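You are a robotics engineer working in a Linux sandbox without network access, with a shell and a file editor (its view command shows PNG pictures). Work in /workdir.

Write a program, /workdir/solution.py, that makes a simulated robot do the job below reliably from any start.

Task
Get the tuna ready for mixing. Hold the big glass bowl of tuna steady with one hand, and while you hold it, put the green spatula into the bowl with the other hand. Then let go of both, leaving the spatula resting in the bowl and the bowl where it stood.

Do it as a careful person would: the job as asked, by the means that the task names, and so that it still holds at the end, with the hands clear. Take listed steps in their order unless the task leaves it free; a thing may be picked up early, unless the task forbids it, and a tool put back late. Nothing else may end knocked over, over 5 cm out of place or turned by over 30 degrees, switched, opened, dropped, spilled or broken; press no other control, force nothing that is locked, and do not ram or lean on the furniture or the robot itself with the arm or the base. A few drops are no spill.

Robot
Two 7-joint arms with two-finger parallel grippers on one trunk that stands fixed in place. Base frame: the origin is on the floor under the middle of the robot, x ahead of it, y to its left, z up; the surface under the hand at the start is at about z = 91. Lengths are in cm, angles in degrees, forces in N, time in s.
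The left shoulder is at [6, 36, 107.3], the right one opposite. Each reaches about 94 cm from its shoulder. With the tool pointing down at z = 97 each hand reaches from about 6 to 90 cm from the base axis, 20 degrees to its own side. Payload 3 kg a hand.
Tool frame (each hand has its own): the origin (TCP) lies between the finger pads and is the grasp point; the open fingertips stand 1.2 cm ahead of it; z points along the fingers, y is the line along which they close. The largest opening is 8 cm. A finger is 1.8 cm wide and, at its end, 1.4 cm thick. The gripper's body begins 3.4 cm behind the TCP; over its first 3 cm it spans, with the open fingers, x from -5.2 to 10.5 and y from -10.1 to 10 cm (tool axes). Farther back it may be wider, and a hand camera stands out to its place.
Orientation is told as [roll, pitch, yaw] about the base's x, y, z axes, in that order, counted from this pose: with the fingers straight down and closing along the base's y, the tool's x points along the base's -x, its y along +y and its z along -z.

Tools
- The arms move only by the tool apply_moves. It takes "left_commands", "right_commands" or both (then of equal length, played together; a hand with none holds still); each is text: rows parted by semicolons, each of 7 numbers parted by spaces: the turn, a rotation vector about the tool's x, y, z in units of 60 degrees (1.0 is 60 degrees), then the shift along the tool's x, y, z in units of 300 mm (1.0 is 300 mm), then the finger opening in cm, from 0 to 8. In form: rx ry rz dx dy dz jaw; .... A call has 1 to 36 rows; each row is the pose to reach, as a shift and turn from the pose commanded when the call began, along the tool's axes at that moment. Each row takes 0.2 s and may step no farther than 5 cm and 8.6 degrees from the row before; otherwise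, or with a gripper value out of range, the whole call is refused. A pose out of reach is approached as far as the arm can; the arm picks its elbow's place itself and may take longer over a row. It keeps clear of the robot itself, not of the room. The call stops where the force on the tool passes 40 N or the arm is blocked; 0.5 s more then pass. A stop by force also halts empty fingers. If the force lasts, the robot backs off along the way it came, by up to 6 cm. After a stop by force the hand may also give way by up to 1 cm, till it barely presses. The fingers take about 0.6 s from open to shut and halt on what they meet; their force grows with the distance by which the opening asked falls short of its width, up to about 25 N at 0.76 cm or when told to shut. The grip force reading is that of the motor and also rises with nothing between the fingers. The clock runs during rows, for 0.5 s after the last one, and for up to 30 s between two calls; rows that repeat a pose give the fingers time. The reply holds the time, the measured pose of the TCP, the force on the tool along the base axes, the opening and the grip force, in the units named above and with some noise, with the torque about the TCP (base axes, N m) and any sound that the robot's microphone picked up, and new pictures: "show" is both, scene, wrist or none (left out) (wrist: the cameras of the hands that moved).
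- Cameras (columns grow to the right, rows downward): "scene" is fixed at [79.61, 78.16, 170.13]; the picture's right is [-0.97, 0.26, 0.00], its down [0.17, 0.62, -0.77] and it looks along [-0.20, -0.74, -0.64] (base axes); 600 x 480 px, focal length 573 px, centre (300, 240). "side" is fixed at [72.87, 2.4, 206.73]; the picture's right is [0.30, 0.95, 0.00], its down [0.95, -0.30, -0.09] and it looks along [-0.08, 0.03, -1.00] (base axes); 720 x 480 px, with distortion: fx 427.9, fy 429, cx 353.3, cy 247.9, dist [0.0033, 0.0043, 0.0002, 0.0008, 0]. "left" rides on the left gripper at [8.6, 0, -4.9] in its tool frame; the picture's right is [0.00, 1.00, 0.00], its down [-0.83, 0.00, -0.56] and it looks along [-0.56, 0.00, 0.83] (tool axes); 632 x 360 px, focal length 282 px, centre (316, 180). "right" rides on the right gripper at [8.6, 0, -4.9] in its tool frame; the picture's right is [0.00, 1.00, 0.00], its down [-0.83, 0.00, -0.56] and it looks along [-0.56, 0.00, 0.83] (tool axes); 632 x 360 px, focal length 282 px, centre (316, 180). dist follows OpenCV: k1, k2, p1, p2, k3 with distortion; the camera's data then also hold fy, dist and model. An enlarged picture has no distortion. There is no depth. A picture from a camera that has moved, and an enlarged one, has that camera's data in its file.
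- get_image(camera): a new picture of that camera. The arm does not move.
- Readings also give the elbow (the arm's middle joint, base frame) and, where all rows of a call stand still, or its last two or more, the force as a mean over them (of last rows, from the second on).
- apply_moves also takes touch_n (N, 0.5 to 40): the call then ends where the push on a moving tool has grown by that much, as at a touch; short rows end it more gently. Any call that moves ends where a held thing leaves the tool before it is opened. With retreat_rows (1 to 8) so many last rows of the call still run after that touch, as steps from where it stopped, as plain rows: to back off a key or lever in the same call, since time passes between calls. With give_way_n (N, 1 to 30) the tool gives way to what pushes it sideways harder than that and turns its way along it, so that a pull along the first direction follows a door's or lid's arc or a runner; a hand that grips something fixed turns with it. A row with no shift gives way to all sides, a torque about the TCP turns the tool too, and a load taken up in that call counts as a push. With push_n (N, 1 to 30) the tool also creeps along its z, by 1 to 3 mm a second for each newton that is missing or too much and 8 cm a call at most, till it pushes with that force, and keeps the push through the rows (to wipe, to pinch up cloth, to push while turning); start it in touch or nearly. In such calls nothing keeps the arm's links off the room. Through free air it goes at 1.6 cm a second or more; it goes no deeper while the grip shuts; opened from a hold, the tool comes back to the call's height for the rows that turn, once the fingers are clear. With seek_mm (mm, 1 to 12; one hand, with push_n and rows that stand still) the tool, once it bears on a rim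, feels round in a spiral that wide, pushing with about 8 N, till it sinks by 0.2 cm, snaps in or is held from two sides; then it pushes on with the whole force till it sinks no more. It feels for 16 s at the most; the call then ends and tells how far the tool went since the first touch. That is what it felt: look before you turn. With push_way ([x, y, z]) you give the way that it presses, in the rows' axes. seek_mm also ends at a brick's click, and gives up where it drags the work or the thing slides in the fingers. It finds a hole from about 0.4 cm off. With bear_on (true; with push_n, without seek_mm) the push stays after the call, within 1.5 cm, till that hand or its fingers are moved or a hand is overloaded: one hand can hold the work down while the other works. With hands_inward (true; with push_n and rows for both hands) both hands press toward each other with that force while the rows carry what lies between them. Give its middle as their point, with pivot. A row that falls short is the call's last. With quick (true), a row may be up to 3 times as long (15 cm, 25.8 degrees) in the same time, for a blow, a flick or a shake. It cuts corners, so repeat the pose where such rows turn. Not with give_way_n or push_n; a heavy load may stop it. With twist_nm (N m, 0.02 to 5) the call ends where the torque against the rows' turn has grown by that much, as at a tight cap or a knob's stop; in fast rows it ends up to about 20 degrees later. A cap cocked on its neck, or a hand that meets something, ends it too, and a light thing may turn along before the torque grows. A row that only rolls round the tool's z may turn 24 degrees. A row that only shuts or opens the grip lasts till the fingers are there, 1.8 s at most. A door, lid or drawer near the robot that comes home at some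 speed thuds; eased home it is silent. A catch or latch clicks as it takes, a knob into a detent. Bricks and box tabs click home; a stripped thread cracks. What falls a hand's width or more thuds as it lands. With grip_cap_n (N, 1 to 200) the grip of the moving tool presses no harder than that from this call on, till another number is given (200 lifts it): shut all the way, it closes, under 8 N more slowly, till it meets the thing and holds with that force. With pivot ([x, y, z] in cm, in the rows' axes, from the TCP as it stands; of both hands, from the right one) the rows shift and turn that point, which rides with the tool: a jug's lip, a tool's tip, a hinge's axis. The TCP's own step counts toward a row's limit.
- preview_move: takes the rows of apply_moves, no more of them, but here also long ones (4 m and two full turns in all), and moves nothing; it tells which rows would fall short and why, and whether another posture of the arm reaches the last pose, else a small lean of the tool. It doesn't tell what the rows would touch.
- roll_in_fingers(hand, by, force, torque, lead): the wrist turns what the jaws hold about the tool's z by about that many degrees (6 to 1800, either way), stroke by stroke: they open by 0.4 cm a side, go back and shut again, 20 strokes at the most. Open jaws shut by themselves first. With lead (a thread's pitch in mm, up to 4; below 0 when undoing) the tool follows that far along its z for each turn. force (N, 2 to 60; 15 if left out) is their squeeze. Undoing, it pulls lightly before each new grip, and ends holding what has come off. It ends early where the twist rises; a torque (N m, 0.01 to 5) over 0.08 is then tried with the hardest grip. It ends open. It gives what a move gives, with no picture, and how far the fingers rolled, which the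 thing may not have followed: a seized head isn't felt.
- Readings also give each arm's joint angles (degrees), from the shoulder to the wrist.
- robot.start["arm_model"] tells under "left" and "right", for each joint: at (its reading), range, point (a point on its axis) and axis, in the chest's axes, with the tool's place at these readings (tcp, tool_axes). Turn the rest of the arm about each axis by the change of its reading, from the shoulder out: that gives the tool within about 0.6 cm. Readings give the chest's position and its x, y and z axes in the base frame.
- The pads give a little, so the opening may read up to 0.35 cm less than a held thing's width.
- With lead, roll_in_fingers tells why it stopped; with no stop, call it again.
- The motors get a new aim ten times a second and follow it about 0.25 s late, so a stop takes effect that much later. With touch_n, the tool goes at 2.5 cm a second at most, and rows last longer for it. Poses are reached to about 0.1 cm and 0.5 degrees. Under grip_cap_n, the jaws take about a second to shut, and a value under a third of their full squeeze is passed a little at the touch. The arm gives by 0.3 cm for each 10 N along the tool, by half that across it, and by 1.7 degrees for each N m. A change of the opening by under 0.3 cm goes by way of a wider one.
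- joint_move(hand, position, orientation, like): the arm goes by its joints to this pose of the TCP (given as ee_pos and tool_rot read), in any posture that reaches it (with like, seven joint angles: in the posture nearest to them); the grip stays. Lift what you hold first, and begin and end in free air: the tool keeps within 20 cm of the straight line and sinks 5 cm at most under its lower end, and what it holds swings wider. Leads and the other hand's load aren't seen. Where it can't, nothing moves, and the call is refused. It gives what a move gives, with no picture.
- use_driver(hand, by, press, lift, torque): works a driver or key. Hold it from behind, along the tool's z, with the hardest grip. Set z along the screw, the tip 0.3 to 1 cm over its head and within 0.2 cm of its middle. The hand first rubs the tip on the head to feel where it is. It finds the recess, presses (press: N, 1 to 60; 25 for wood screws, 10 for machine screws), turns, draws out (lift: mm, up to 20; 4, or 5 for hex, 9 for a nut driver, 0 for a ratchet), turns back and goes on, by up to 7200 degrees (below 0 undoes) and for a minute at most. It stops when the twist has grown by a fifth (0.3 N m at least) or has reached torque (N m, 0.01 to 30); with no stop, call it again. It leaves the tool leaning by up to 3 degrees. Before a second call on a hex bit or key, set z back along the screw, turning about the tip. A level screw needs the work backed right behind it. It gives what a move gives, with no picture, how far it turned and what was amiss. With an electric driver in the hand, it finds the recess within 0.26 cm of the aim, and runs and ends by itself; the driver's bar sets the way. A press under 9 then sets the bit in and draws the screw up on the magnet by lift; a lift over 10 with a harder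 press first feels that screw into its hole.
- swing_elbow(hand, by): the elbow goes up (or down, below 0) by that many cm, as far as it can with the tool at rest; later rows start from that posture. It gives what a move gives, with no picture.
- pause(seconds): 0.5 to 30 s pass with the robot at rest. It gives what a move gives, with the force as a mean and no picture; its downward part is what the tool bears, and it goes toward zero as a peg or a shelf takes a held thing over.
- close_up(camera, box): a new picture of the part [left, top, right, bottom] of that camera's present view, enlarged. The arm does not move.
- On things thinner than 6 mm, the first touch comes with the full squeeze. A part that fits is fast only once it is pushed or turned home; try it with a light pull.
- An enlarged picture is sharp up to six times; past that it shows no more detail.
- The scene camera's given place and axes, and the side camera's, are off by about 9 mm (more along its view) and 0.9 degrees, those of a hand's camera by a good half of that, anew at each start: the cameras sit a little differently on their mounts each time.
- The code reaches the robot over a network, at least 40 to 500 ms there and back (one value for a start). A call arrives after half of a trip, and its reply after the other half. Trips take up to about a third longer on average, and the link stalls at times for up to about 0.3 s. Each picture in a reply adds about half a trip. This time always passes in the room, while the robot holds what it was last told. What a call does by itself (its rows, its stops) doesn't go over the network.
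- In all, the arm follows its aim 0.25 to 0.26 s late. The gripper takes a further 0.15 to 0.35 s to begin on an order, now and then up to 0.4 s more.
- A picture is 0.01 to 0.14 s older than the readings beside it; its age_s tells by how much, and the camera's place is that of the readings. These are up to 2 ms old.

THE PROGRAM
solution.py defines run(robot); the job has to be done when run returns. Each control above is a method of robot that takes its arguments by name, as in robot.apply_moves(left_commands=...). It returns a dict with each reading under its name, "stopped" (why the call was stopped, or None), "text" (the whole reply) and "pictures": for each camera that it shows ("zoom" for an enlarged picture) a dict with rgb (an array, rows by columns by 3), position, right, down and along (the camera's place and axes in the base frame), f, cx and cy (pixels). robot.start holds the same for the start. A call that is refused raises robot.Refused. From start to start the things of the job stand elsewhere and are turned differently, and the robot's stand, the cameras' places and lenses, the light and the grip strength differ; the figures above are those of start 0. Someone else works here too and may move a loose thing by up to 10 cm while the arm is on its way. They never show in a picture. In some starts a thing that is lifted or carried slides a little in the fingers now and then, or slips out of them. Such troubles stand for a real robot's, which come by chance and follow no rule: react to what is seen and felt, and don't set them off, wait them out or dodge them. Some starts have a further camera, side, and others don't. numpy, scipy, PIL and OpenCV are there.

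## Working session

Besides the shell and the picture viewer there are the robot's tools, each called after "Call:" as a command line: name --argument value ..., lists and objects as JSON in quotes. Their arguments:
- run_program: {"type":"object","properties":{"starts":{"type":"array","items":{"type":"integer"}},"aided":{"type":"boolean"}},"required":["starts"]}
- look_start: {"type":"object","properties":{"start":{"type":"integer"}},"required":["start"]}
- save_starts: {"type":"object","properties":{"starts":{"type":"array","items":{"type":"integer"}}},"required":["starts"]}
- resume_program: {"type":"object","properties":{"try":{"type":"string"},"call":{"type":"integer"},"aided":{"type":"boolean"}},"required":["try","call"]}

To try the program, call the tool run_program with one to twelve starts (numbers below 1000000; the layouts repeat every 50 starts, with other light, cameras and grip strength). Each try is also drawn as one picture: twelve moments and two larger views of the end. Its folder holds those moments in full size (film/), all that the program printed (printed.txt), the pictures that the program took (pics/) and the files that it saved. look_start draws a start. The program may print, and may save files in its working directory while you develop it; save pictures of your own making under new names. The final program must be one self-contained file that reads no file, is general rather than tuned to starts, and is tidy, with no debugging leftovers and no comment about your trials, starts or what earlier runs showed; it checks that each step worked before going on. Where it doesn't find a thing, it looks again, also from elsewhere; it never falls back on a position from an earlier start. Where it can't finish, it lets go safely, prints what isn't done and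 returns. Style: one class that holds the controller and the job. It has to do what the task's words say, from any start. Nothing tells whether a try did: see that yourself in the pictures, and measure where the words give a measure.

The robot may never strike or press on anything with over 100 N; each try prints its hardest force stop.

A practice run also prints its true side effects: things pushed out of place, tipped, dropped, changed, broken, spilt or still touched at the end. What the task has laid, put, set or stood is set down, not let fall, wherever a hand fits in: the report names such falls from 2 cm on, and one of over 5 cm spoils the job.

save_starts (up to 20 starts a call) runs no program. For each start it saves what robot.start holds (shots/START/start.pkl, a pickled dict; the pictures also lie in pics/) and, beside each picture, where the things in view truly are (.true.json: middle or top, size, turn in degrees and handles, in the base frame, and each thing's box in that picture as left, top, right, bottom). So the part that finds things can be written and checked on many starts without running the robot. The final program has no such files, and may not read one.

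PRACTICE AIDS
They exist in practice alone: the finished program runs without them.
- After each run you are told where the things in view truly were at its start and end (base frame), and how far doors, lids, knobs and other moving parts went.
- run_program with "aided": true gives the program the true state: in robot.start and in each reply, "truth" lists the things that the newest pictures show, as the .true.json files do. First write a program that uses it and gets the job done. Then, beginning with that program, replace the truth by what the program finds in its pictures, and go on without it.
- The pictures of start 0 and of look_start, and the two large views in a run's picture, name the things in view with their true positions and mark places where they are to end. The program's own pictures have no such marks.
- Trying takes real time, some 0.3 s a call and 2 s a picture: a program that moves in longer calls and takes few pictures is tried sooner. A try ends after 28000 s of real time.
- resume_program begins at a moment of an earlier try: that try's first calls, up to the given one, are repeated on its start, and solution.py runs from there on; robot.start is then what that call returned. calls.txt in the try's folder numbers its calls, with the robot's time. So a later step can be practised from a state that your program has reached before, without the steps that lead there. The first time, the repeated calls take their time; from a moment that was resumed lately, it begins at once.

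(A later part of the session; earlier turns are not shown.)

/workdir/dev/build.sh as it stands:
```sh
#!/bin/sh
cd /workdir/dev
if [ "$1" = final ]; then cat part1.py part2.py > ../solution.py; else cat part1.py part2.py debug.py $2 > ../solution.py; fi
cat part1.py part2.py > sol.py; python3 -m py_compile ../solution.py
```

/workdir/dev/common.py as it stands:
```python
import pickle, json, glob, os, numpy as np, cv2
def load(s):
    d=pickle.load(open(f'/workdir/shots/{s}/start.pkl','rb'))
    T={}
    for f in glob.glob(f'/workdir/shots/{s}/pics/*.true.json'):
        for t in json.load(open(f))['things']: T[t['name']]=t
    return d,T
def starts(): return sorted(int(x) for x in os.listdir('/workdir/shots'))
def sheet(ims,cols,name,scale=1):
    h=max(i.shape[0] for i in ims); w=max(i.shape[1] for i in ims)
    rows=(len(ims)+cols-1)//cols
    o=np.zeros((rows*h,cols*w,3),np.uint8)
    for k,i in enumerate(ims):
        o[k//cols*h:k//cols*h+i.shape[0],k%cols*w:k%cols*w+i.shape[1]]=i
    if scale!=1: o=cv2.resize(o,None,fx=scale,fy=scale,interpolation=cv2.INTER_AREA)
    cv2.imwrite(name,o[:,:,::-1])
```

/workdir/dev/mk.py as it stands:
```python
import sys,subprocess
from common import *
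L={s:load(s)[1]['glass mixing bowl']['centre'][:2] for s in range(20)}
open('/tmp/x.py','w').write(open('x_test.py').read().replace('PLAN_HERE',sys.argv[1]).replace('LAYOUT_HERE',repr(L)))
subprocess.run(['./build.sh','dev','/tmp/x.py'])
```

```bash
cd /workdir; for s in 7 19; do echo == $s; cut -c1-240 runs/022_start$s/log.txt; done; cd dev; python3 t_picks.py 021
```

```text
== 7
[0 0s] survey bowl [84.38 -7.75] ([84.8, -7.7, 96.3], 94.0, 0) spat [  55.56  -11.76   91.55 -156.52    0.      0.  ] ([55.9, -11.8, 91.5], -157.0, 0)
[1 0s] option ('right', 20.3, (20, 180)) 9.1
[6 11s] spat [  55.63  -11.82   91.55 -156.83    0.      0.  ] ([55.9, -11.8, 91.5], -157.0, 0) agreed 1.00
[11 17s] spat [  55.74  -11.78   91.55 -156.82    0.      0.  ] ([55.9, -11.8, 91.5], -157.0, 0) agreed 1.00
[14 23s] spat [  55.73  -11.79   91.55 -156.66    0.      0.  ] ([55.9, -11.8, 91.5], -157.0, 0) agreed 1.00
[15 26s] jaws 0 right [61.52 -9.3  92.55 23.3  19.7  -0.1 ] w 1.95 36.0 F [-0.1, -0.8, 1.6] M [-0.01, -0.03, -0.02] [15.5, 32.8, 12.2, 91.7, -5.6, 75.9, 5.9]
Looking again: the spatula has slipped out of the fingers
[24 38s] survey bowl [84.63 -7.69] ([84.8, -7.7, 96.3], 94.0, 0) spat [  55.74  -11.57   91.55 -155.72    0.      0.  ] ([56.0, -11.7, 91.5], -156.0, 0)
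[25 38s] option ('right', 20.3, (20, 180)) 11.1
[29 48s] spat [  55.79  -11.57   91.55 -156.18    0.      0.  ] ([56.0, -11.7, 91.5], -156.0, 0) agreed 1.00
[34 55s] spat [  55.9   -11.56   91.55 -156.08    0.      0.  ] ([56.0, -11.7, 91.5], -156.0, 0) agreed 1.00
[37 61s] spat [  55.88  -11.58   91.55 -155.96    0.      0.  ] ([56.0, -11.7, 91.5], -156.0, 0) agreed 1.00
[38 64s] jaws 0 right [61.74 -8.9  92.53 24.1  20.1   0.2 ] w 1.99 36.1 F [0.4, -0.9, 0.7] M [0.0, -0.06, 0.0] [15.3, 33.9, 12.8, 90.0, -6.0, 77.0, 5.6]
[40 65s] grip [ -6.35   0.13   1.05 179.27  19.08   0.18] spat [  55.76  -11.49   93.64 -155.17   -1.02   -0.04] ([55.8, -11.6, 93.5], -155.0, 0) agreed 1.00
[42 68s] grip [ -6.3    0.11   1.11 179.09  19.34   0.15] spat [  56.14  -11.47  103.93 -155.01   -0.76   -0.06] ([56.1, -11.6, 103.9], -155.0, 0) agreed 1.00
[45 77s] hold left [110   0  10] spat [ 60.76 -21.51 111.36  29.97   8.05  -0.02]
[49 82s] bowl [84.69 -7.69] ([84.8, -7.7, 96.3], 94.0, 0)
[53 86s] bowl [84.69 -7.75] ([84.8, -7.7, 96.3], 94.0, 0)
[57 90s] bowl [84.69 -7.75] ([84.8, -7.7, 96.3], 94.0, 0)
[59 98s] jaws 0 left [  80.74    3.55  100.98 -157.3     9.6    14.5 ] w 0.58 21.9 F [-0.9, 0.7, 0.7] M [-0.25, -0.23, -0.07] [33.2, 46.1, -16.3, 65.1, 18.6, 54.0, -143.9]
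[63 98s] grip [ -6.46  -0.15   1.13 179.26  22.78   0.12] spat [ 60.63 -21.22 110.99  30.27  11.47   0.17] ([60.7, -21.4, 111.0], 30.0, 12) agreed 1.00
[70 113s] grip [ -6.41  -0.16   1.17 179.94  22.14   0.51] spat [ 78.93 -11.12 103.57  29.78  11.33   0.32] ([79.0, -11.3, 103.5], 30.0, 13) agreed 1.00
[71 116s] before jaws 0 {'force': 3, 'rows': 10} right [  73.73  -14.25  104.64 -150.3    10.4     0.7 ] w 1.97 36.3 F [0.5, 0.4, -1.1] M [-0.05, 0.09, -0.04]
[73 119s]    true ([78.4, -11.5, 100.5], 31.0, 28)
[74 122s] before jaws 5.0 {} right [  73.74  -14.22  104.06 -150.3     9.9     0.5 ] w 2.06 3.5 F [0.3, 0.1, -0.1] M [-0.02, 0.0, -0.01]
[76 124s]    true ([78.3, -11.5, 100.0], 31.0, 26)
[82 138s]    true ([78.4, -11.5, 100.0], 31.0, 26)
[89 148s] survey bowl [84.75 -7.75] ([84.8, -7.8, 96.3], 94.0, 0) spat [ 78.27 -11.29 100.1   30.54  24.86   5.53] ([78.4, -11.5, 100.0], 31.0, 26)
Done: the spatula rests in the bowl and both hands are clear.
cpu 13.4
== 19
[0 0s] survey bowl [90.37 -0.75] ([90.7, -0.9, 96.3], -66.0, 0) spat [52.77 36.23 91.55 96.79  0.    0.  ] ([53.0, 36.5, 91.5], 97.0, 0)
[1 0s] option ('right', 20.3, (20, 0)) 6.2
[6 10s] spat [52.75 36.26 91.55 96.9   0.    0.  ] ([53.0, 36.5, 91.5], 97.0, 0) agreed 1.00
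[11 16s] spat [52.79 36.47 91.55 96.74  0.    0.  ] ([53.0, 36.5, 91.5], 97.0, 0) agreed 1.00
[14 21s] spat [52.54 36.25 91.55 97.85  0.    0.  ] ([53.0, 36.5, 91.5], 97.0, 0) agreed 1.00
[15 24s] jaws 0 right [ 53.55  30.26  92.52  97.2  -20.1    0.  ] w 1.98 29.7 F [-0.3, 0.3, 0.6] M [0.03, 0.01, -0.01] [35.1, 55.4, 27.2, 64.9, -9.5, 49.3, -43.1]
[17 25s] grip [ -6.22  -0.25   1.16   1.   -20.89   0.08] spat [52.62 36.37 93.11 96.07  0.99 -0.09] ([52.9, 36.5, 93.4], 96.0, 1) agreed 1.00
   call 18 t 28.1 ['stopped in row 8 (right hand): the held thing left the tool; the commanded pose is now the measured one']
Looking again: the spatula has slipped out of the fingers
[27 41s] survey bowl [90.56 -0.75] ([90.7, -0.9, 96.3], -66.0, 0) spat [ 52.51  35.76  91.55 103.22   0.     0.  ] ([52.7, 35.6, 91.5], 103.0, 0)
[28 41s] option ('left', 20.3, (20, 0)) 7.4
[32 50s] spat [ 52.75  35.54  91.55 103.     0.     0.  ] ([52.7, 35.6, 91.5], 103.0, 0) agreed 1.00
[37 56s] spat [ 52.73  35.47  91.55 102.87   0.     0.  ] ([52.7, 35.6, 91.5], 103.0, 0) agreed 1.00
[40 61s] spat [ 52.69  35.53  91.55 102.93   0.     0.  ] ([52.7, 35.6, 91.5], 103.0, 0) agreed 1.00
[41 64s] jaws 0 left [ 54.22  29.35  92.5  102.9  -20.     0.1 ] w 1.99 29.6 F [0.3, 0.3, 0.3] M [0.0, -0.02, -0.01] [-89.0, -33.4, 101.2, 132.7, 18.9, 51.0, 101.3]
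[43 65s] grip [ -6.34  -0.06   0.94  -0.59 -20.81   0.41] spat [ 52.59  35.47  93.5  103.38   1.01  -0.28] ([52.6, 35.6, 93.5], 104.0, 1) agreed 1.00
[45 68s] grip [ -6.35  -0.07   0.92  -0.55 -20.86   0.88] spat [ 52.8   35.55 103.85 103.26   0.66  -1.01] ([52.8, 35.7, 103.9], 104.0, 0) agreed 1.00
Looking again: the spatula has slipped out of the fingers
[55 81s] survey bowl [90.62 -0.75] ([90.7, -0.9, 96.3], -66.0, 0) spat [54.63 20.43 91.55 34.17  0.    0.  ] ([54.7, 20.4, 91.5], 34.0, 0)
[56 81s] option ('right', 20.3, (20, 0)) 7.3
[60 91s] spat [54.62 20.45 91.55 34.07  0.    0.  ] ([54.7, 20.4, 91.5], 34.0, 0) agreed 0.99
[65 96s] spat [54.62 20.46 91.55 33.9   0.    0.  ] ([54.7, 20.4, 91.5], 34.0, 0) agreed 0.99
[68 101s] spat [54.55 20.48 91.55 34.24  0.    0.  ] ([54.7, 20.4, 91.5], 34.0, 0) agreed 1.00
[69 105s] jaws 0 right [ 49.38  16.97  92.6   34.   -20.3   -0.3 ] w 2.0 30.1 F [-0.9, -0.3, -0.7] M [-0.04, 0.02, 0.05] [20.8, 30.9, 32.0, 108.7, -42.7, 30.7, 47.0]
[71 106s] grip [ -6.15  -0.11   0.98   0.72 -21.15  -0.47] spat [54.52 20.54 93.4  33.34  1.05  0.14] ([54.7, 20.5, 93.4], 33.0, 1) agreed 1.00
[73 108s] grip [ -6.15  -0.1    1.02   0.64 -21.26  -0.33] spat [ 54.42  20.25 104.04  33.37   1.06   0.02] ([54.6, 20.2, 104.0], 33.0, 1) agreed 1.00
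[75 114s] hold left [120   0  20] spat [ 69.54 -18.41 111.3   39.96   7.66  -0.06]
[79 119s] bowl [90.68 -0.75] ([90.7, -0.9, 96.3], -66.0, 0)
[83 122s] bowl [90.68 -0.81] ([90.7, -0.9, 96.3], -66.0, 0)
[87 126s] bowl [90.68 -0.81] ([90.7, -0.9, 96.3], -66.0, 0)
[89 133s] jaws 0 left [  84.74    9.58  101.05 -144.5    19.3    15.4 ] w 0.44 18.2 F [3.5, -1.9, 1.6] M [0.03, 0.06, 0.25] [6.1, 46.8, 20.5, 67.2, -28.3, 46.4, -113.9]
[93 133s] grip [ -6.32  -0.08   0.84  -0.34 -22.8   -0.76] spat [ 69.59 -18.27 111.32  41.13   9.2    0.51] ([69.6, -18.4, 110.6], 41.0, 14) agreed 0.99
[100 146s] grip [ -6.23  -0.03   1.04  -0.35 -25.38  -1.23] spat [ 85.26  -5.16 103.51  40.34  10.48   0.69] ([85.4, -5.2, 103.2], 40.0, 13) agreed 0.99
[101 149s] before jaws 0 {'force': 3, 'rows': 10} right [ 81.02  -9.03 104.66  39.5  -13.6   -1.4 ] w 1.97 30.4 F [0.1, 0.4, 0.2] M [-0.07, 0.0, -0.01]
[103 151s]    true ([85.2, -5.6, 100.3], 40.0, 28)
[104 153s] before jaws 5.0 {} right [ 81.02  -9.08 103.95  39.5  -13.5   -1.5 ] w 2.08 3.8 F [1.1, -0.1, 0.8] M [0.01, 0.03, 0.0]
[106 156s]    true ([85.2, -5.6, 99.9], 40.0, 27)
[111 167s]    true ([85.2, -5.6, 99.9], 40.0, 27)
[118 176s] survey bowl [90.56 -0.75] ([90.6, -0.9, 96.3], -66.0, 0) spat [85.26 -5.61 99.98 40.07 25.85 14.61] ([85.2, -5.5, 99.9], 40.0, 27)
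Done: the spatula rests in the bowl and both hands are clear.
cpu 17.6
0.06 022_start19 ('left', 20.3, (20, 0)) 1.99 29.6 SLIP after 2 checks
0.08 022_start19 ('right', 20.3, (20, 0)) 1.98 29.7 SLIP after 1 checks
0.12 022_start7 ('right', 20.3, (20, 180)) 1.95 36.0 SLIP after 0 checks
tip -1 0.03 2 0
tip 0.03 0.08 3 1
tip 0.08 0.13 6 2
tip 0.13 0.18 3 0
tip 0.18 1 1 0
force 0 24 4 0
force 24 30 5 2
force 30 38 3 1
force 38 60 3 0
```

```bash
cd /workdir; for s in 1 11 14 16 17 5 6 53 56; do echo == $s; grep -E "option|hold|before jaws|true|call|preview" runs/022_start$s/log.txt | cut -c1-200; done; ls runs/022_start1 runs/022_start1/film
```

```text
== 1
[1 0s] option ('left', 20.3, (30, 180)) 9.0
[22 33s] hold right [-130  180    0] spat [ 65.6   -0.78 111.37 -30.23   7.88  -0.  ]
[48 65s] before jaws 0 {'force': 3, 'rows': 10} left [ 77.91  -7.83 104.82 150.2   22.9    0.4 ] w 2.0 20.5 F [0.0, -0.2, -1.1] M [0.01, 0.03, 0.02]
[50 68s]    true ([82.9, -10.7, 101.0], -30.0, 24)
[51 70s] before jaws 5.0 {} left [ 77.98  -7.77 104.35 150.2   23.2    0.3 ] w 2.08 3.2 F [0.0, -0.2, 0.1] M [-0.01, 0.0, -0.01]
[53 72s]    true ([82.9, -10.7, 100.6], -30.0, 24)
[59 85s]    true ([82.9, -10.7, 100.5], -30.0, 24)
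== 11
[1 0s] option ('right', 20.3, (5, 180)) 13.7
[21 34s] hold left [90  0 10] spat [ 59.04 -11.06 112.45  30.25  11.82   0.  ]
[47 69s] before jaws 0 {'force': 3, 'rows': 10} right [  70.57   -4.77  104.74 -149.6    -5.6     0.4 ] w 1.98 43.5 F [-0.7, 0.3, -0.3] M [-0.03, 0.05, 0.01]
[49 71s]    true ([75.4, -2.0, 100.7], 31.0, 27)
[50 73s] before jaws 5.0 {} right [  70.54   -4.65  104.19 -149.7    -5.4     0.8 ] w 2.12 4.8 F [1.1, 0.9, -0.7] M [0.01, -0.01, 0.03]
[52 75s]    true ([75.5, -1.8, 100.3], 31.0, 28)
[58 89s]    true ([75.5, -1.8, 100.2], 31.0, 28)
== 14
[1 0s] option ('left', 20.3, (10, 0)) 5.4
[22 37s] hold right [-110  180    0] spat [ 61.63   7.65 111.41 -30.63   8.12  -0.08]
[48 71s] before jaws 0 {'force': 3, 'rows': 10} left [ 73.29   1.09 104.56 -30.    -2.9   -0.1 ] w 1.99 40.5 F [-0.3, 0.6, -1.0] M [0.01, 0.03, -0.01]
[50 74s]    true ([78.1, -1.6, 100.7], -29.0, 25)
[51 76s] before jaws 5.0 {} left [ 73.31   1.07 104.32 -30.    -2.8   -0.  ] w 2.04 4.1 F [0.6, 0.1, -0.6] M [0.02, 0.05, -0.01]
[53 78s]    true ([78.1, -1.7, 100.6], -29.0, 25)
[58 88s]    true ([78.2, -1.7, 100.6], -29.0, 25)
== 16
[1 0s] option ('left', 20.3, (30, 180)) 5.4
[22 35s] hold right [-100    0    0] spat [ 56.12   6.35 114.25 -19.74  20.01  -0.06]
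[48 69s] before jaws 0 {'force': 3, 'rows': 10} left [ 68.35   1.98 104.63 159.7   11.3   -1.  ] w 1.97 38.0 F [-0.4, 0.1, -1.0] M [-0.03, 0.01, 0.01]
[50 72s]    true ([73.5, 0.1, 100.7], -19.0, 26)
[51 74s] before jaws 5.0 {} left [ 68.29   1.85 103.68 159.8   11.2   -0.5 ] w 2.08 4.2 F [1.5, -0.3, 0.1] M [0.03, -0.01, 0.03]
[53 76s]    true ([73.6, -0.2, 99.9], -20.0, 28)
[59 90s]    true ([73.6, -0.2, 99.8], -20.0, 28)
== 17
[1 0s] option ('left', 20.3, (30, 180)) 9.1
[22 30s] hold right [-130  180    0] spat [ 66.05  -0.81 111.34 -29.91   8.03   0.04]
[48 61s] before jaws 0 {'force': 3, 'rows': 10} left [ 77.61  -7.7  104.66 150.5   22.1    0.3 ] w 1.98 28.8 F [0.0, -0.7, -0.5] M [0.01, 0.05, -0.01]
[50 64s]    true ([82.5, -10.5, 100.9], -29.0, 24)
[51 66s] before jaws 5.0 {} left [ 77.51  -7.68 104.11 150.6   22.3    0.3 ] w 2.11 3.0 F [0.5, -0.4, 0.6] M [-0.02, -0.02, 0.03]
[53 68s]    true ([82.6, -10.5, 100.6], -29.0, 23)
[59 81s]    true ([82.6, -10.5, 100.5], -29.0, 24)
== 5
[1 0s] option ('right', 20.3, (20, 0)) 0.2
[21 36s] hold left [100   0   0] spat [ 78.34 -29.23 114.18  89.78  19.79   0.11]
[47 69s] before jaws 0 {'force': 3, 'rows': 10} right [ 78.54 -15.71 104.3   90.3   -5.9   -1.  ] w 2.03 21.5 F [-0.4, 0.9, 0.1] M [-0.03, -0.03, -0.02]
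[49 72s]    true ([78.6, -10.0, 100.6], 90.0, 24)
[50 74s] before jaws 5.0 {} right [ 78.49 -15.72 103.69  90.3   -5.9   -1.  ] w 2.08 3.2 F [-0.7, 0.4, 0.4] M [0.03, -0.03, 0.0]
[52 76s]    true ([78.5, -9.9, 100.1], 89.0, 24)
[57 87s]    true ([78.5, -9.9, 100.1], 89.0, 24)
== 6
[1 0s] option ('left', 20.3, (20, 0)) 0.2
[21 34s] hold right [-100    0    0] spat [ 67.25  18.13 114.21 -59.97  19.82  -0.32]
[47 68s] before jaws 0 {'force': 3, 'rows': 10} left [ 73.9    6.09 104.66 -59.5   -1.6    0.7 ] w 2.02 20.8 F [0.0, -1.1, -2.2] M [0.02, 0.02, 0.0]
[49 71s]    true ([76.6, 1.5, 100.6], -59.0, 29)
[50 73s] before jaws 5.0 {} left [ 73.93   6.1  103.62 -59.5   -1.5    0.7 ] w 2.1 3.5 F [0.1, -0.2, 0.8] M [0.03, 0.02, -0.01]
[52 75s]    true ([76.7, 1.4, 99.8], -60.0, 26)
[57 86s]    true ([76.7, 1.4, 99.8], -60.0, 26)
== 53
[1 0s] option ('left', 20.3, (10, 0)) 1.7
[21 29s] hold right [-100    0    0] spat [ 62.59  16.29 113.54 -50.01  15.48   0.01]
[47 60s] before jaws 0 {'force': 3, 'rows': 10} left [ 72.48   5.87 104.56 -49.7    5.2   -0.6 ] w 1.96 27.0 F [-0.4, -0.3, 0.1] M [0.02, -0.01, 0.03]
[49 63s]    true ([76.0, 1.7, 100.6], -49.0, 27)
[50 65s] before jaws 5.0 {} left [ 72.57   5.82 103.54 -50.1    5.4   -0.7 ] w 2.05 4.7 F [0.5, 0.7, -0.4] M [-0.02, -0.01, -0.01]
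[52 67s]    true ([76.2, 1.5, 99.9], -50.0, 24)
[57 77s]    true ([76.2, 1.5, 99.9], -50.0, 24)
== 56
[1 0s] option ('left', 20.3, (20, 0)) 4.2
[21 40s] hold right [-100    0    0] spat [ 67.48  17.81 114.19 -59.93  19.85   0.22]
[47 83s] before jaws 0 {'force': 3, 'rows': 10} left [ 74.08   5.95 104.75 -60.7   -9.     0.7 ] w 2.01 23.0 F [-0.1, 0.4, -1.0] M [0.04, 0.03, 0.0]
[49 86s]    true ([77.0, 0.9, 100.6], -60.0, 25)
[50 89s] before jaws 5.0 {} left [ 74.11   6.04 103.79 -60.8   -9.2    0.6 ] w 2.08 4.4 F [0.8, -0.3, 0.2] M [0.04, 0.03, 0.01]
[52 91s]    true ([77.0, 0.8, 99.9], -61.0, 24)
[57 104s]    true ([77.0, 0.8, 99.9], -61.0, 24)
runs/022_start1:
calls.txt
film
film.png
log.txt
pics
printed.txt
solution.py

runs/022_start1/film:
00_0s.png
01_9s.png
02_15s.png
03_22s.png
04_37s.png
05_41s.png
06_50s.png
07_62s.png
08_73s.png
09_79s.png
10_93s.png
11_94s.png
```

View /workdir/runs/022_start1/film.png

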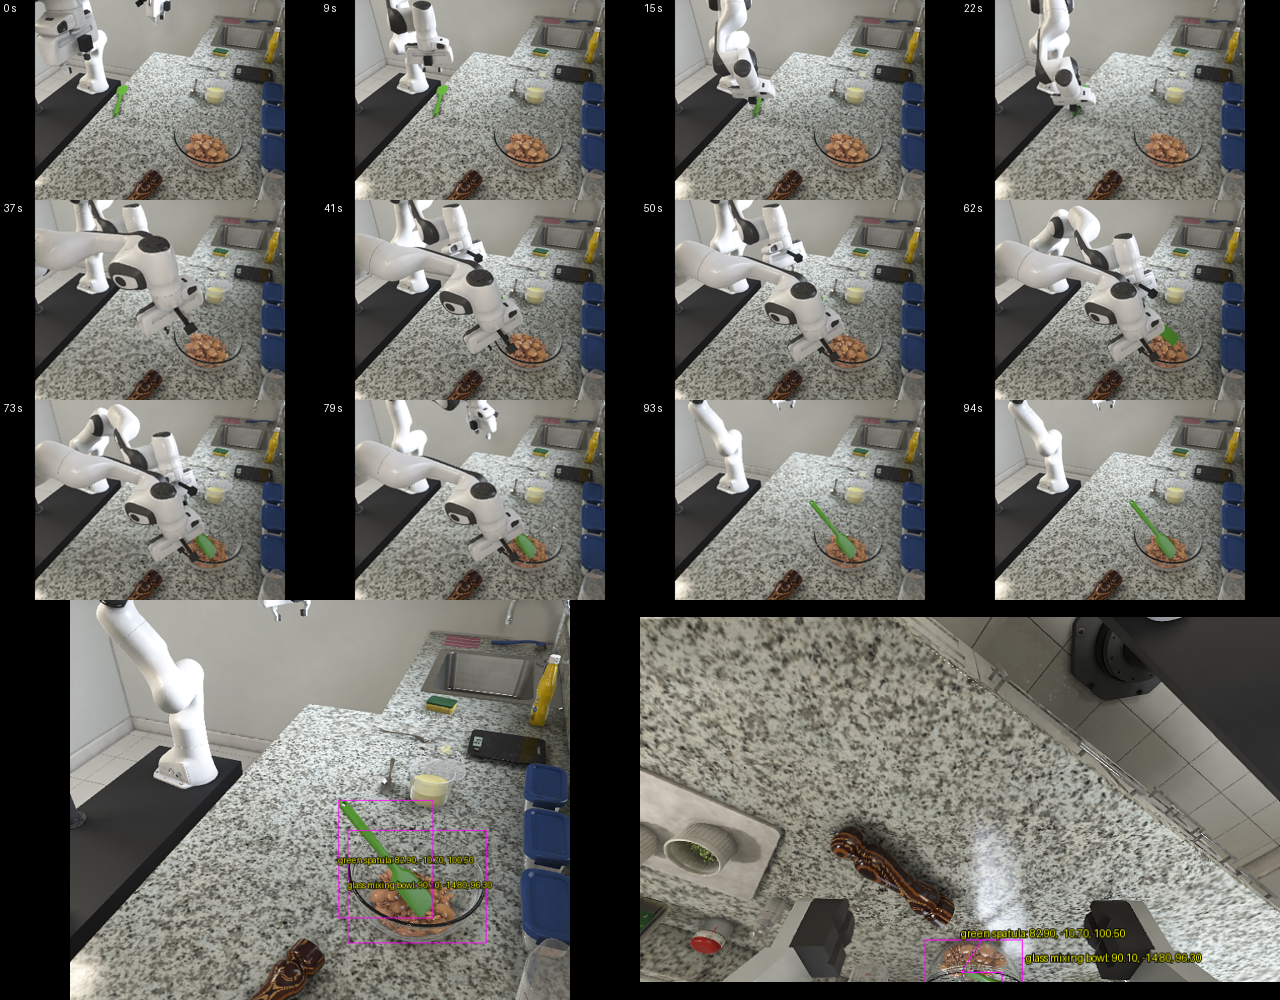

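```bash
cd /workdir/dev; python3 mk.py "{5:['droop'],3:['drop_in'],4:['give_up'],0:['noside','droop'],2:['drop_half','noside'],9:['spat_early','bowl_late'],10:['drop_third'],12:['drop_wait','noside'],13:['spat_late','bowl_early'],15:['droop'],18:['drop_carry']}"; tail -3 ../solution.py
```

```text
        if s.due('give_up'): s.give_up(); raise SystemExit
        super().put_in_bowl()
JOB = Test
```

Call:
run_program --starts '[55]' --aided true

```text
start 55: the program ran to its end; ended at 97 s after 68 calls; force stops 0; side effects: none; picture: runs/023_start55/film.png
truly, at the start (base frame, cm): glass mixing bowl middle [78.7, -2.8, 96.3], turned -157.0 degrees; green spatula middle [47.8, 3.5, 91.5], turned 67.0 degrees; pepper mill middle [72.8, -33.8, 94.1], turned -17.0 degrees; head of the pepper mill middle [68.6, -47.4, 94.1], turned to 0.0 degrees (shut 0.0, open 360.0)
truly, at the end (base frame, cm): glass mixing bowl middle [78.7, -2.8, 96.3], turned -157.0 degrees; green spatula middle [77.7, -9.8, 100.1], turned 80.0 degrees
truly, parts that move: head of the pepper mill turns from 0 (shut) to 360 (open) degrees: 0 at the start, 0 to 0 on the way, -0 at the end; base unit drawer slides from 0 (shut) to 475 (open) mm: 0 at the start, 0 to 0 on the way, 0 at the end; grind nut of the pepper mill turns from 0 (shut) to 270 (open) degrees: 135 at the start, 135 to 135 on the way, 135 at the end
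Done: the spatula rests in the bowl and both hands are clear.
```

```bash
cd /workdir; cut -c1-240 runs/023_start55/log.txt
```

```text
[0 0s] survey bowl [78.25 -3.  ] ([78.7, -2.8, 96.3], -157.0, 0) spat [47.44  3.23 91.55 66.71  0.    0.  ] ([47.8, 3.5, 91.5], 67.0, 0)
[1 0s] option ('right', 20.3, (20, 0)) 0.2
[6 11s] spat [47.57  3.39 91.55 67.08  0.    0.  ] ([47.8, 3.5, 91.5], 67.0, 0) agreed 0.99
[11 17s] spat [47.59  3.34 91.55 66.99  0.    0.  ] ([47.8, 3.5, 91.5], 67.0, 0) agreed 1.00
[14 21s] spat [47.54  3.33 91.55 67.18  0.    0.  ] ([47.8, 3.5, 91.5], 67.0, 0) agreed 1.00
[15 24s] jaws 0 right [ 45.07  -2.66  92.61  66.9  -19.8   -0.2 ] w 2.01 25.4 F [-0.3, -0.3, 0.5] M [0.0, -0.01, 0.0] [27.4, 3.4, 14.4, 144.8, 27.9, 15.6, -51.1]
[17 24s] grip [ -6.46  -0.13   1.08   0.23 -20.53   0.3 ] spat [47.57  3.42 93.35 66.49  0.83 -0.48] ([47.9, 3.7, 93.4], 66.0, 1) agreed 1.00
[19 27s] grip [ -6.53  -0.11   1.14   0.18 -20.55   0.58] spat [ 47.61   3.15 103.92  66.41   0.84  -0.83] ([47.9, 3.4, 104.0], 66.0, 1) agreed 1.00
[21 32s] hold left [100   0   0] spat [ 73.74 -28.46 113.86  80.09  19.65   0.17]
[25 37s] bowl [78.69 -2.81] ([78.7, -2.8, 96.3], -157.0, 0)
[29 40s] bowl [78.69 -2.87] ([78.7, -2.8, 96.3], -157.0, 0)
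[33 44s] bowl [78.75 -2.87] ([78.7, -2.8, 96.3], -157.0, 0)
[35 49s] jaws 0 left [  76.77    9.05  101.03 -170.1     0.     14.4 ] w 0.57 25.0 F [-1.2, 0.6, 0.2] M [-0.25, -0.06, -0.13] [25.1, 38.3, -9.7, 74.2, 21.1, 62.7, -161.3]
INJECT droop
[35 49s] before jaws 0 {'force': 4, 'rows': 8} right [ 72.86 -34.16 117.21  80.2   -0.9    0.7 ] w 2.01 25.4 F [-0.6, -0.5, -1.5] M [0.0, 0.03, 0.01]
[37 52s]    true ([73.1, -32.2, 109.5], 84.0, 67)
[37 52s] before jaws 0 {'rows': 4} right [ 72.86 -34.16 117.18  80.2   -0.9    0.7 ] w 2.11 4.9 F [-0.4, 0.9, -1.3] M [-0.02, 0.01, -0.03]
[39 53s]    true ([73.1, -32.2, 109.6], 84.0, 67)
[43 53s] grip [ -7.36  -0.04   1.33  -2.59 -67.38   2.48] spat [ 73.   -32.46 109.93  82.59  66.58   1.51] ([73.1, -32.2, 109.6], 84.0, 67) agreed 1.00
[50 68s] grip [ -8.09  -0.04   1.18  -0.02 -67.32  -0.05] spat [ 77.77  -8.67 102.8   79.55  19.62   0.83] ([77.7, -9.0, 102.8], 80.0, 20) agreed 1.00
[51 71s] before jaws 0 {'force': 3, 'rows': 10} right [ 76.37 -16.62 105.31  79.9  -47.5    0.2 ] w 2.08 24.0 F [0.0, -0.2, 0.3] M [-0.02, 0.04, -0.03]
[53 73s]    true ([77.5, -10.0, 100.9], 81.0, 25)
[54 75s] before jaws 5.0 {} right [ 76.5  -16.54 104.26  79.9  -47.     0.2 ] w 2.11 3.7 F [0.5, -0.6, -0.9] M [0.01, 0.0, -0.02]
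[56 77s]    true ([77.6, -9.9, 100.2], 81.0, 23)
[61 88s]    true ([77.6, -9.8, 100.1], 80.0, 23)
[68 96s] survey bowl [78.69 -2.88] ([78.7, -2.8, 96.3], -157.0, 0) spat [ 77.56  -9.91 100.13  79.82  22.13   1.27] ([77.7, -9.8, 100.1], 80.0, 23)
Done: the spatula rests in the bowl and both hands are clear.
cpu 10.8
```

Call:
run_program --starts '[103,104,100,102,109,110,112,113,115,118]' --aided true

```text
start 103: the program ran to its end; ended at 127 s after 95 calls; force stops 0; side effects: none; picture: runs/024_start103/film.png
truly, at the start (base frame, cm): glass mixing bowl middle [80.4, -3.8, 96.3], turned -11.0 degrees; green spatula middle [47.1, 34.6, 91.5], turned -42.0 degrees
truly, at the end (base frame, cm): glass mixing bowl middle [80.5, -3.8, 96.3], turned -11.0 degrees; green spatula middle [76.9, 2.6, 99.9], turned -59.0 degrees
truly, parts that move: top base unit drawer slides from 0 (shut) to 475 (open) mm: 0 at the start, 0 to 0 on the way, 0 at the end; head of the pepper mill turns from 0 (shut) to 360 (open) degrees: 0 at the start, 0 to 0 on the way, 0 at the end; grind nut of the pepper mill turns from 0 (shut) to 270 (open) degrees: 135 at the start, 135 to 135 on the way, 135 at the end; base unit drawer slides from 0 (shut) to 475 (open) mm: 0 at the start, 0 to 0 on the way, 0 at the end
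Looking again: the spatula has slipped out of the fingers
Done: the spatula rests in the bowl and both hands are clear.

start 104: the program ran to its end; ended at 179 s after 108 calls; force stops 0; side effects: none; picture: runs/024_start104/film.png
truly, at the start (base frame, cm): glass mixing bowl middle [63.7, -8.1, 96.3], turned 85.0 degrees; green spatula middle [43.0, 25.4, 91.5], turned -166.0 degrees; mayonnaise spoon middle [70.0, 37.0, 91.9], turned -82.0 degrees
truly, at the end (base frame, cm): glass mixing bowl middle [63.7, -8.1, 96.3], turned 85.0 degrees; green spatula middle [58.1, 24.0, 91.5], turned -90.0 degrees; grind nut of the pepper mill middle [62.6, -55.6, 94.1], turned to 135.0 degrees (shut 0.0, open 270.0); head of the pepper mill middle [63.6, -52.4, 94.1], turned to 0.0 degrees (shut 0.0, open 360.0)
truly, parts that move: grind nut of the pepper mill turns from 0 (shut) to 270 (open) degrees: 135 at the start, 135 to 135 on the way, 135 at the end; head of the pepper mill turns from 0 (shut) to 360 (open) degrees: 0 at the start, 0 to 0 on the way, 0 at the end; top base unit drawer slides from 0 (shut) to 475 (open) mm: 0 at the start, 0 to 0 on the way, 0 at the end; second base unit drawer slides from 0 (shut) to 475 (open) mm: 0 at the start, 0 to 0 on the way, 0 at the end; base unit drawer slides from 0 (shut) to 475 (open) mm: 0 at the start, 0 to 0 on the way, 0 at the end; kitchen scale tare button slides from 0 (shut) to 2 (open) mm: -0 at the start, -0 to -0 on the way, -0 at the end
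Looking again: the spatula has slipped out of the fingers
Looking again: the spatula has slipped out of the fingers
Not done: the spatula hasn't been set down in the bowl.

start 100: the program ran to its end; ended at 178 s after 126 calls; force stops 0; side effects: none; picture: runs/024_start100/film.png
truly, at the start (base frame, cm): glass mixing bowl middle [85.8, -8.1, 96.3], turned -58.0 degrees; green spatula middle [50.7, 21.4, 91.5], turned 63.0 degrees; mayonnaise spoon middle [80.0, 37.0, 91.9], turned -82.0 degrees; pepper mill middle [77.8, -38.8, 94.1], turned -17.0 degrees
truly, at the end (base frame, cm): glass mixing bowl middle [85.8, -8.2, 96.3], turned -59.0 degrees; green spatula middle [81.3, -13.6, 100.0], turned 48.0 degrees
truly, parts that move: base unit drawer slides from 0 (shut) to 475 (open) mm: 0 at the start, 0 to 0 on the way, 0 at the end; head of the pepper mill turns from 0 (shut) to 360 (open) degrees: 0 at the start, 0 to 0 on the way, 0 at the end; grind nut of the pepper mill turns from 0 (shut) to 270 (open) degrees: 135 at the start, 135 to 135 on the way, 135 at the end; second top base unit drawer slides from 0 (shut) to 475 (open) mm: 0 at the start, 0 to 0 on the way, 0 at the end; second second base unit drawer slides from 0 (shut) to 475 (open) mm: 0 at the start, 0 to 0 on the way, 0 at the end
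Looking again: the spatula has slipped out of the fingers
Looking again: the spatula has slipped out of the fingers
Done: the spatula rests in the bowl and both hands are clear.

start 102: the program ran to its end; ended at 169 s after 112 calls; force stops 0; side effects: none; picture: runs/024_start102/film.png
truly, at the start (base frame, cm): glass mixing bowl middle [74.3, 3.4, 96.3], turned 11.0 degrees; green spatula middle [38.2, 19.9, 91.5], turned 101.0 degrees; pepper mill middle [67.8, -33.8, 94.1], turned -17.0 degrees; mayonnaise spoon middle [70.0, 42.0, 91.9], turned -82.0 degrees; tub of fresh mayonnaise middle [82.0, 35.0, 95.1], turned -90.0 degrees
truly, at the end (base frame, cm): glass mixing bowl middle [74.4, 3.4, 96.3], turned 12.0 degrees; green spatula middle [70.1, -0.7, 99.8], turned 55.0 degrees; grind nut of the pepper mill middle [62.6, -50.6, 94.1], turned to 135.0 degrees (shut 0.0, open 270.0); head of the pepper mill middle [63.6, -47.4, 94.1], turned to -0.0 degrees (shut 0.0, open 360.0)
truly, parts that move: base unit drawer slides from 0 (shut) to 475 (open) mm: 0 at the start, 0 to 0 on the way, 0 at the end; grind nut of the pepper mill turns from 0 (shut) to 270 (open) degrees: 135 at the start, 135 to 135 on the way, 135 at the end; head of the pepper mill turns from 0 (shut) to 360 (open) degrees: -0 at the start, -0 to -0 on the way, -0 at the end; top base unit drawer slides from 0 (shut) to 475 (open) mm: 0 at the start, 0 to 0 on the way, 0 at the end
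Looking again: the spatula has slipped out of the fingers
Done: the spatula rests in the bowl and both hands are clear.

start 109: the program ran to its end; ended at 168 s after 95 calls; force stops 0; side effects: none; picture: runs/024_start109/film.png
truly, at the start (base frame, cm): glass mixing bowl middle [86.3, -7.6, 96.3], turned 124.0 degrees; green spatula middle [45.0, 0.0, 91.5], turned 80.0 degrees; pepper mill middle [72.8, -38.8, 94.1], turned -17.0 degrees; head of the pepper mill middle [68.6, -52.4, 94.1], turned to 0.0 degrees (shut 0.0, open 360.0); mayonnaise spoon middle [75.0, 37.0, 91.9], turned -82.0 degrees; grind nut of the pepper mill middle [67.6, -55.6, 94.1], turned to 135.0 degrees (shut 0.0, open 270.0); tub of fresh mayonnaise middle [87.0, 30.0, 95.1], turned -90.0 degrees
truly, at the end (base frame, cm): glass mixing bowl middle [86.3, -7.6, 96.3], turned 124.0 degrees; green spatula middle [82.8, -13.7, 100.0], turned 60.0 degrees; grind nut of the pepper mill middle [67.6, -55.6, 94.1], turned to 135.0 degrees (shut 0.0, open 270.0)
truly, parts that move: head of the pepper mill turns from 0 (shut) to 360 (open) degrees: 0 at the start, 0 to 0 on the way, 0 at the end; grind nut of the pepper mill turns from 0 (shut) to 270 (open) degrees: 135 at the start, 135 to 135 on the way, 135 at the end; base unit drawer slides from 0 (shut) to 475 (open) mm: 0 at the start, 0 to 0 on the way, 0 at the end
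Looking again: the spatula is no longer where it was seen
Looking again: the bowl is no longer where it was seen
Done: the spatula rests in the bowl and both hands are clear.

start 110: the program ran to its end; ended at 510 s after 333 calls; force stops 0; side effects: spatula was dropped, not set down; green spatula was let fall 9 cm into its place; picture: runs/024_start110/film.png
truly, at the start (base frame, cm): glass mixing bowl middle [76.5, -7.0, 96.3], turned 75.0 degrees; green spatula middle [35.3, -3.2, 91.5], turned 96.0 degrees; pepper mill middle [67.8, -43.8, 94.1], turned -17.0 degrees; head of the pepper mill middle [63.6, -57.4, 94.1], turned to 0.0 degrees (shut 0.0, open 360.0)
truly, at the end (base frame, cm): glass mixing bowl middle [76.6, -7.1, 96.3], turned 76.0 degrees; green spatula middle [75.4, -25.3, 98.4], turned 95.0 degrees; grind nut of the pepper mill middle [62.8, -60.8, 94.1], turned to 135.0 degrees (shut 0.0, open 270.0); head of the pepper mill middle [63.7, -57.7, 94.1], turned to 0.0 degrees (shut 0.0, open 360.0)
truly, parts that move: head of the pepper mill turns from 0 (shut) to 360 (open) degrees: 0 at the start, 0 to 0 on the way, 0 at the end; grind nut of the pepper mill turns from 0 (shut) to 270 (open) degrees: 135 at the start, 135 to 135 on the way, 135 at the end; base unit drawer slides from 0 (shut) to 475 (open) mm: 0 at the start, 0 to 0 on the way, 0 at the end
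Looking again: the spatula has slipped out of the fingers
Looking again: the right hand met something on its way
Looking again: the right hand met something on its way
Looking again: the right hand met something on its way
Looking again: the right hand met something on its way
Looking again: the right hand met something on its way
Looking again: the right hand met something on its way
Looking again: the right hand met something on its way
Looking again: the right hand met something on its way
Looking again: the right hand met something on its way
Looking again: the right hand met something on its way
Looking again: the right hand met something on its way
Looking again: the right hand met something on its way
Looking again: the right hand met something on its way
Looking again: the right hand met something on its way
Looking again: the right hand met something on its way
Not done: the spatula hasn't been set down in the bowl.

start 112: the program ran to its end; ended at 352 s after 232 calls; force stops 0; side effects: none; picture: runs/024_start112/film.png
truly, at the start (base frame, cm): glass mixing bowl middle [84.0, -0.1, 96.3], turned -50.0 degrees; green spatula middle [49.8, 19.7, 91.5], turned 131.0 degrees
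truly, at the end (base frame, cm): glass mixing bowl middle [84.2, 0.1, 96.3], turned -49.0 degrees; green spatula middle [81.6, 6.8, 100.0], turned -70.0 degrees
truly, parts that move: grind nut of the pepper mill turns from 0 (shut) to 270 (open) degrees: 135 at the start, 135 to 135 on the way, 135 at the end; base unit drawer slides from 0 (shut) to 475 (open) mm: 0 at the start, 0 to 0 on the way, 0 at the end; head of the pepper mill turns from 0 (shut) to 360 (open) degrees: 0 at the start, 0 to 0 on the way, 0 at the end; kitchen scale tare button slides from 0 (shut) to 2 (open) mm: -0 at the start, -0 to -0 on the way, -0 at the end; top base unit drawer slides from 0 (shut) to 475 (open) mm: 0 at the start, 0 to 0 on the way, 0 at the end
Looking again: the spatula has slipped out of the fingers
Looking again: the spatula has slipped out of the fingers
Looking again: the spatula doesn't lie well in the bowl
Looking again: no hand can get at the spatula
Looking again: no hand can get at the spatula
Looking again: no hand can get at the spatula
Looking again: no hand can get at the spatula
Looking again: no hand can get at the spatula
Looking again: no hand can get at the spatula
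Looking again: no hand can get at the spatula
Looking again: no hand can get at the spatula
Looking again: no hand can get at the spatula
Looking again: no hand can get at the spatula
Looking again: no hand can get at the spatula
Looking again: no hand can get at the spatula
Looking again: no hand can get at the spatula
Not done: the spatula hasn't been set down in the bowl.

start 113: the program ran to its end; ended at 137 s after 95 calls; force stops 0; side effects: none; picture: runs/024_start113/film.png
truly, at the start (base frame, cm): glass mixing bowl middle [76.4, -4.7, 96.3], turned -98.0 degrees; green spatula middle [46.6, 16.1, 91.5], turned 62.0 degrees; pepper mill middle [77.8, -43.8, 94.1], turned -17.0 degrees
truly, at the end (base frame, cm): glass mixing bowl middle [76.4, -4.7, 96.3], turned -98.0 degrees; green spatula middle [76.6, -11.4, 99.8], turned 90.0 degrees
truly, parts that move: top base unit drawer slides from 0 (shut) to 475 (open) mm: 0 at the start, 0 to 0 on the way, 0 at the end; base unit drawer slides from 0 (shut) to 475 (open) mm: 0 at the start, 0 to 0 on the way, 0 at the end
Looking again: the spatula is no longer where it was seen
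Looking again: the bowl is no longer where it was seen
Done: the spatula rests in the bowl and both hands are clear.

start 115: the program ran to its end; ended at 148 s after 112 calls; force stops 0; side effects: none; picture: runs/024_start115/film.png
truly, at the start (base frame, cm): glass mixing bowl middle [86.5, 2.3, 96.3], turned -29.0 degrees; green spatula middle [51.5, 12.2, 91.5], turned -166.0 degrees
truly, at the end (base frame, cm): glass mixing bowl middle [86.7, 2.5, 96.3], turned -30.0 degrees; green spatula middle [82.1, 8.1, 100.0], turned -51.0 degrees; grind nut of the pepper mill middle [67.6, -55.6, 94.1], turned to 135.0 degrees (shut 0.0, open 270.0)
truly, parts that move: grind nut of the pepper mill turns from 0 (shut) to 270 (open) degrees: 135 at the start, 135 to 135 on the way, 135 at the end; base unit drawer slides from 0 (shut) to 475 (open) mm: 0 at the start, 0 to 0 on the way, 0 at the end; top base unit drawer slides from 0 (shut) to 475 (open) mm: 0 at the start, 0 to 0 on the way, 0 at the end
Looking again: the spatula has slipped out of the fingers
Done: the spatula rests in the bowl and both hands are clear.

start 118: the program ran to its end; ended at 163 s after 91 calls; force stops 0; side effects: none; picture: runs/024_start118/film.png
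truly, at the start (base frame, cm): glass mixing bowl middle [79.9, 1.7, 96.3], turned 116.0 degrees; green spatula middle [52.1, 9.0, 91.5], turned -115.0 degrees; mayonnaise spoon middle [75.0, 37.0, 91.9], turned -82.0 degrees; tub of fresh mayonnaise middle [87.0, 30.0, 95.1], turned -90.0 degrees; tub lid middle [89.0, 44.0, 91.5], turned -90.0 degrees; fork middle [75.0, 61.0, 92.1], turned -10.0 degrees
truly, at the end (base frame, cm): glass mixing bowl middle [79.7, 1.6, 96.3], turned 117.0 degrees; green spatula middle [76.5, 7.6, 99.8], turned -60.0 degrees; grind nut of the pepper mill middle [67.6, -55.6, 94.1], turned to 135.0 degrees (shut 0.0, open 270.0)
truly, parts that move: grind nut of the pepper mill turns from 0 (shut) to 270 (open) degrees: 135 at the start, 135 to 135 on the way, 135 at the end; top base unit drawer slides from 0 (shut) to 475 (open) mm: 0 at the start, 0 to 0 on the way, 0 at the end; second base unit drawer slides from 0 (shut) to 475 (open) mm: 0 at the start, 0 to 0 on the way, 0 at the end; base unit drawer slides from 0 (shut) to 475 (open) mm: 0 at the start, 0 to 0 on the way, 0 at the end; head of the pepper mill turns from 0 (shut) to 360 (open) degrees: 0 at the start, 0 to 0 on the way, 0 at the end
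Looking again: the spatula has slipped out of the fingers
Done: the spatula rests in the bowl and both hands are clear.
```

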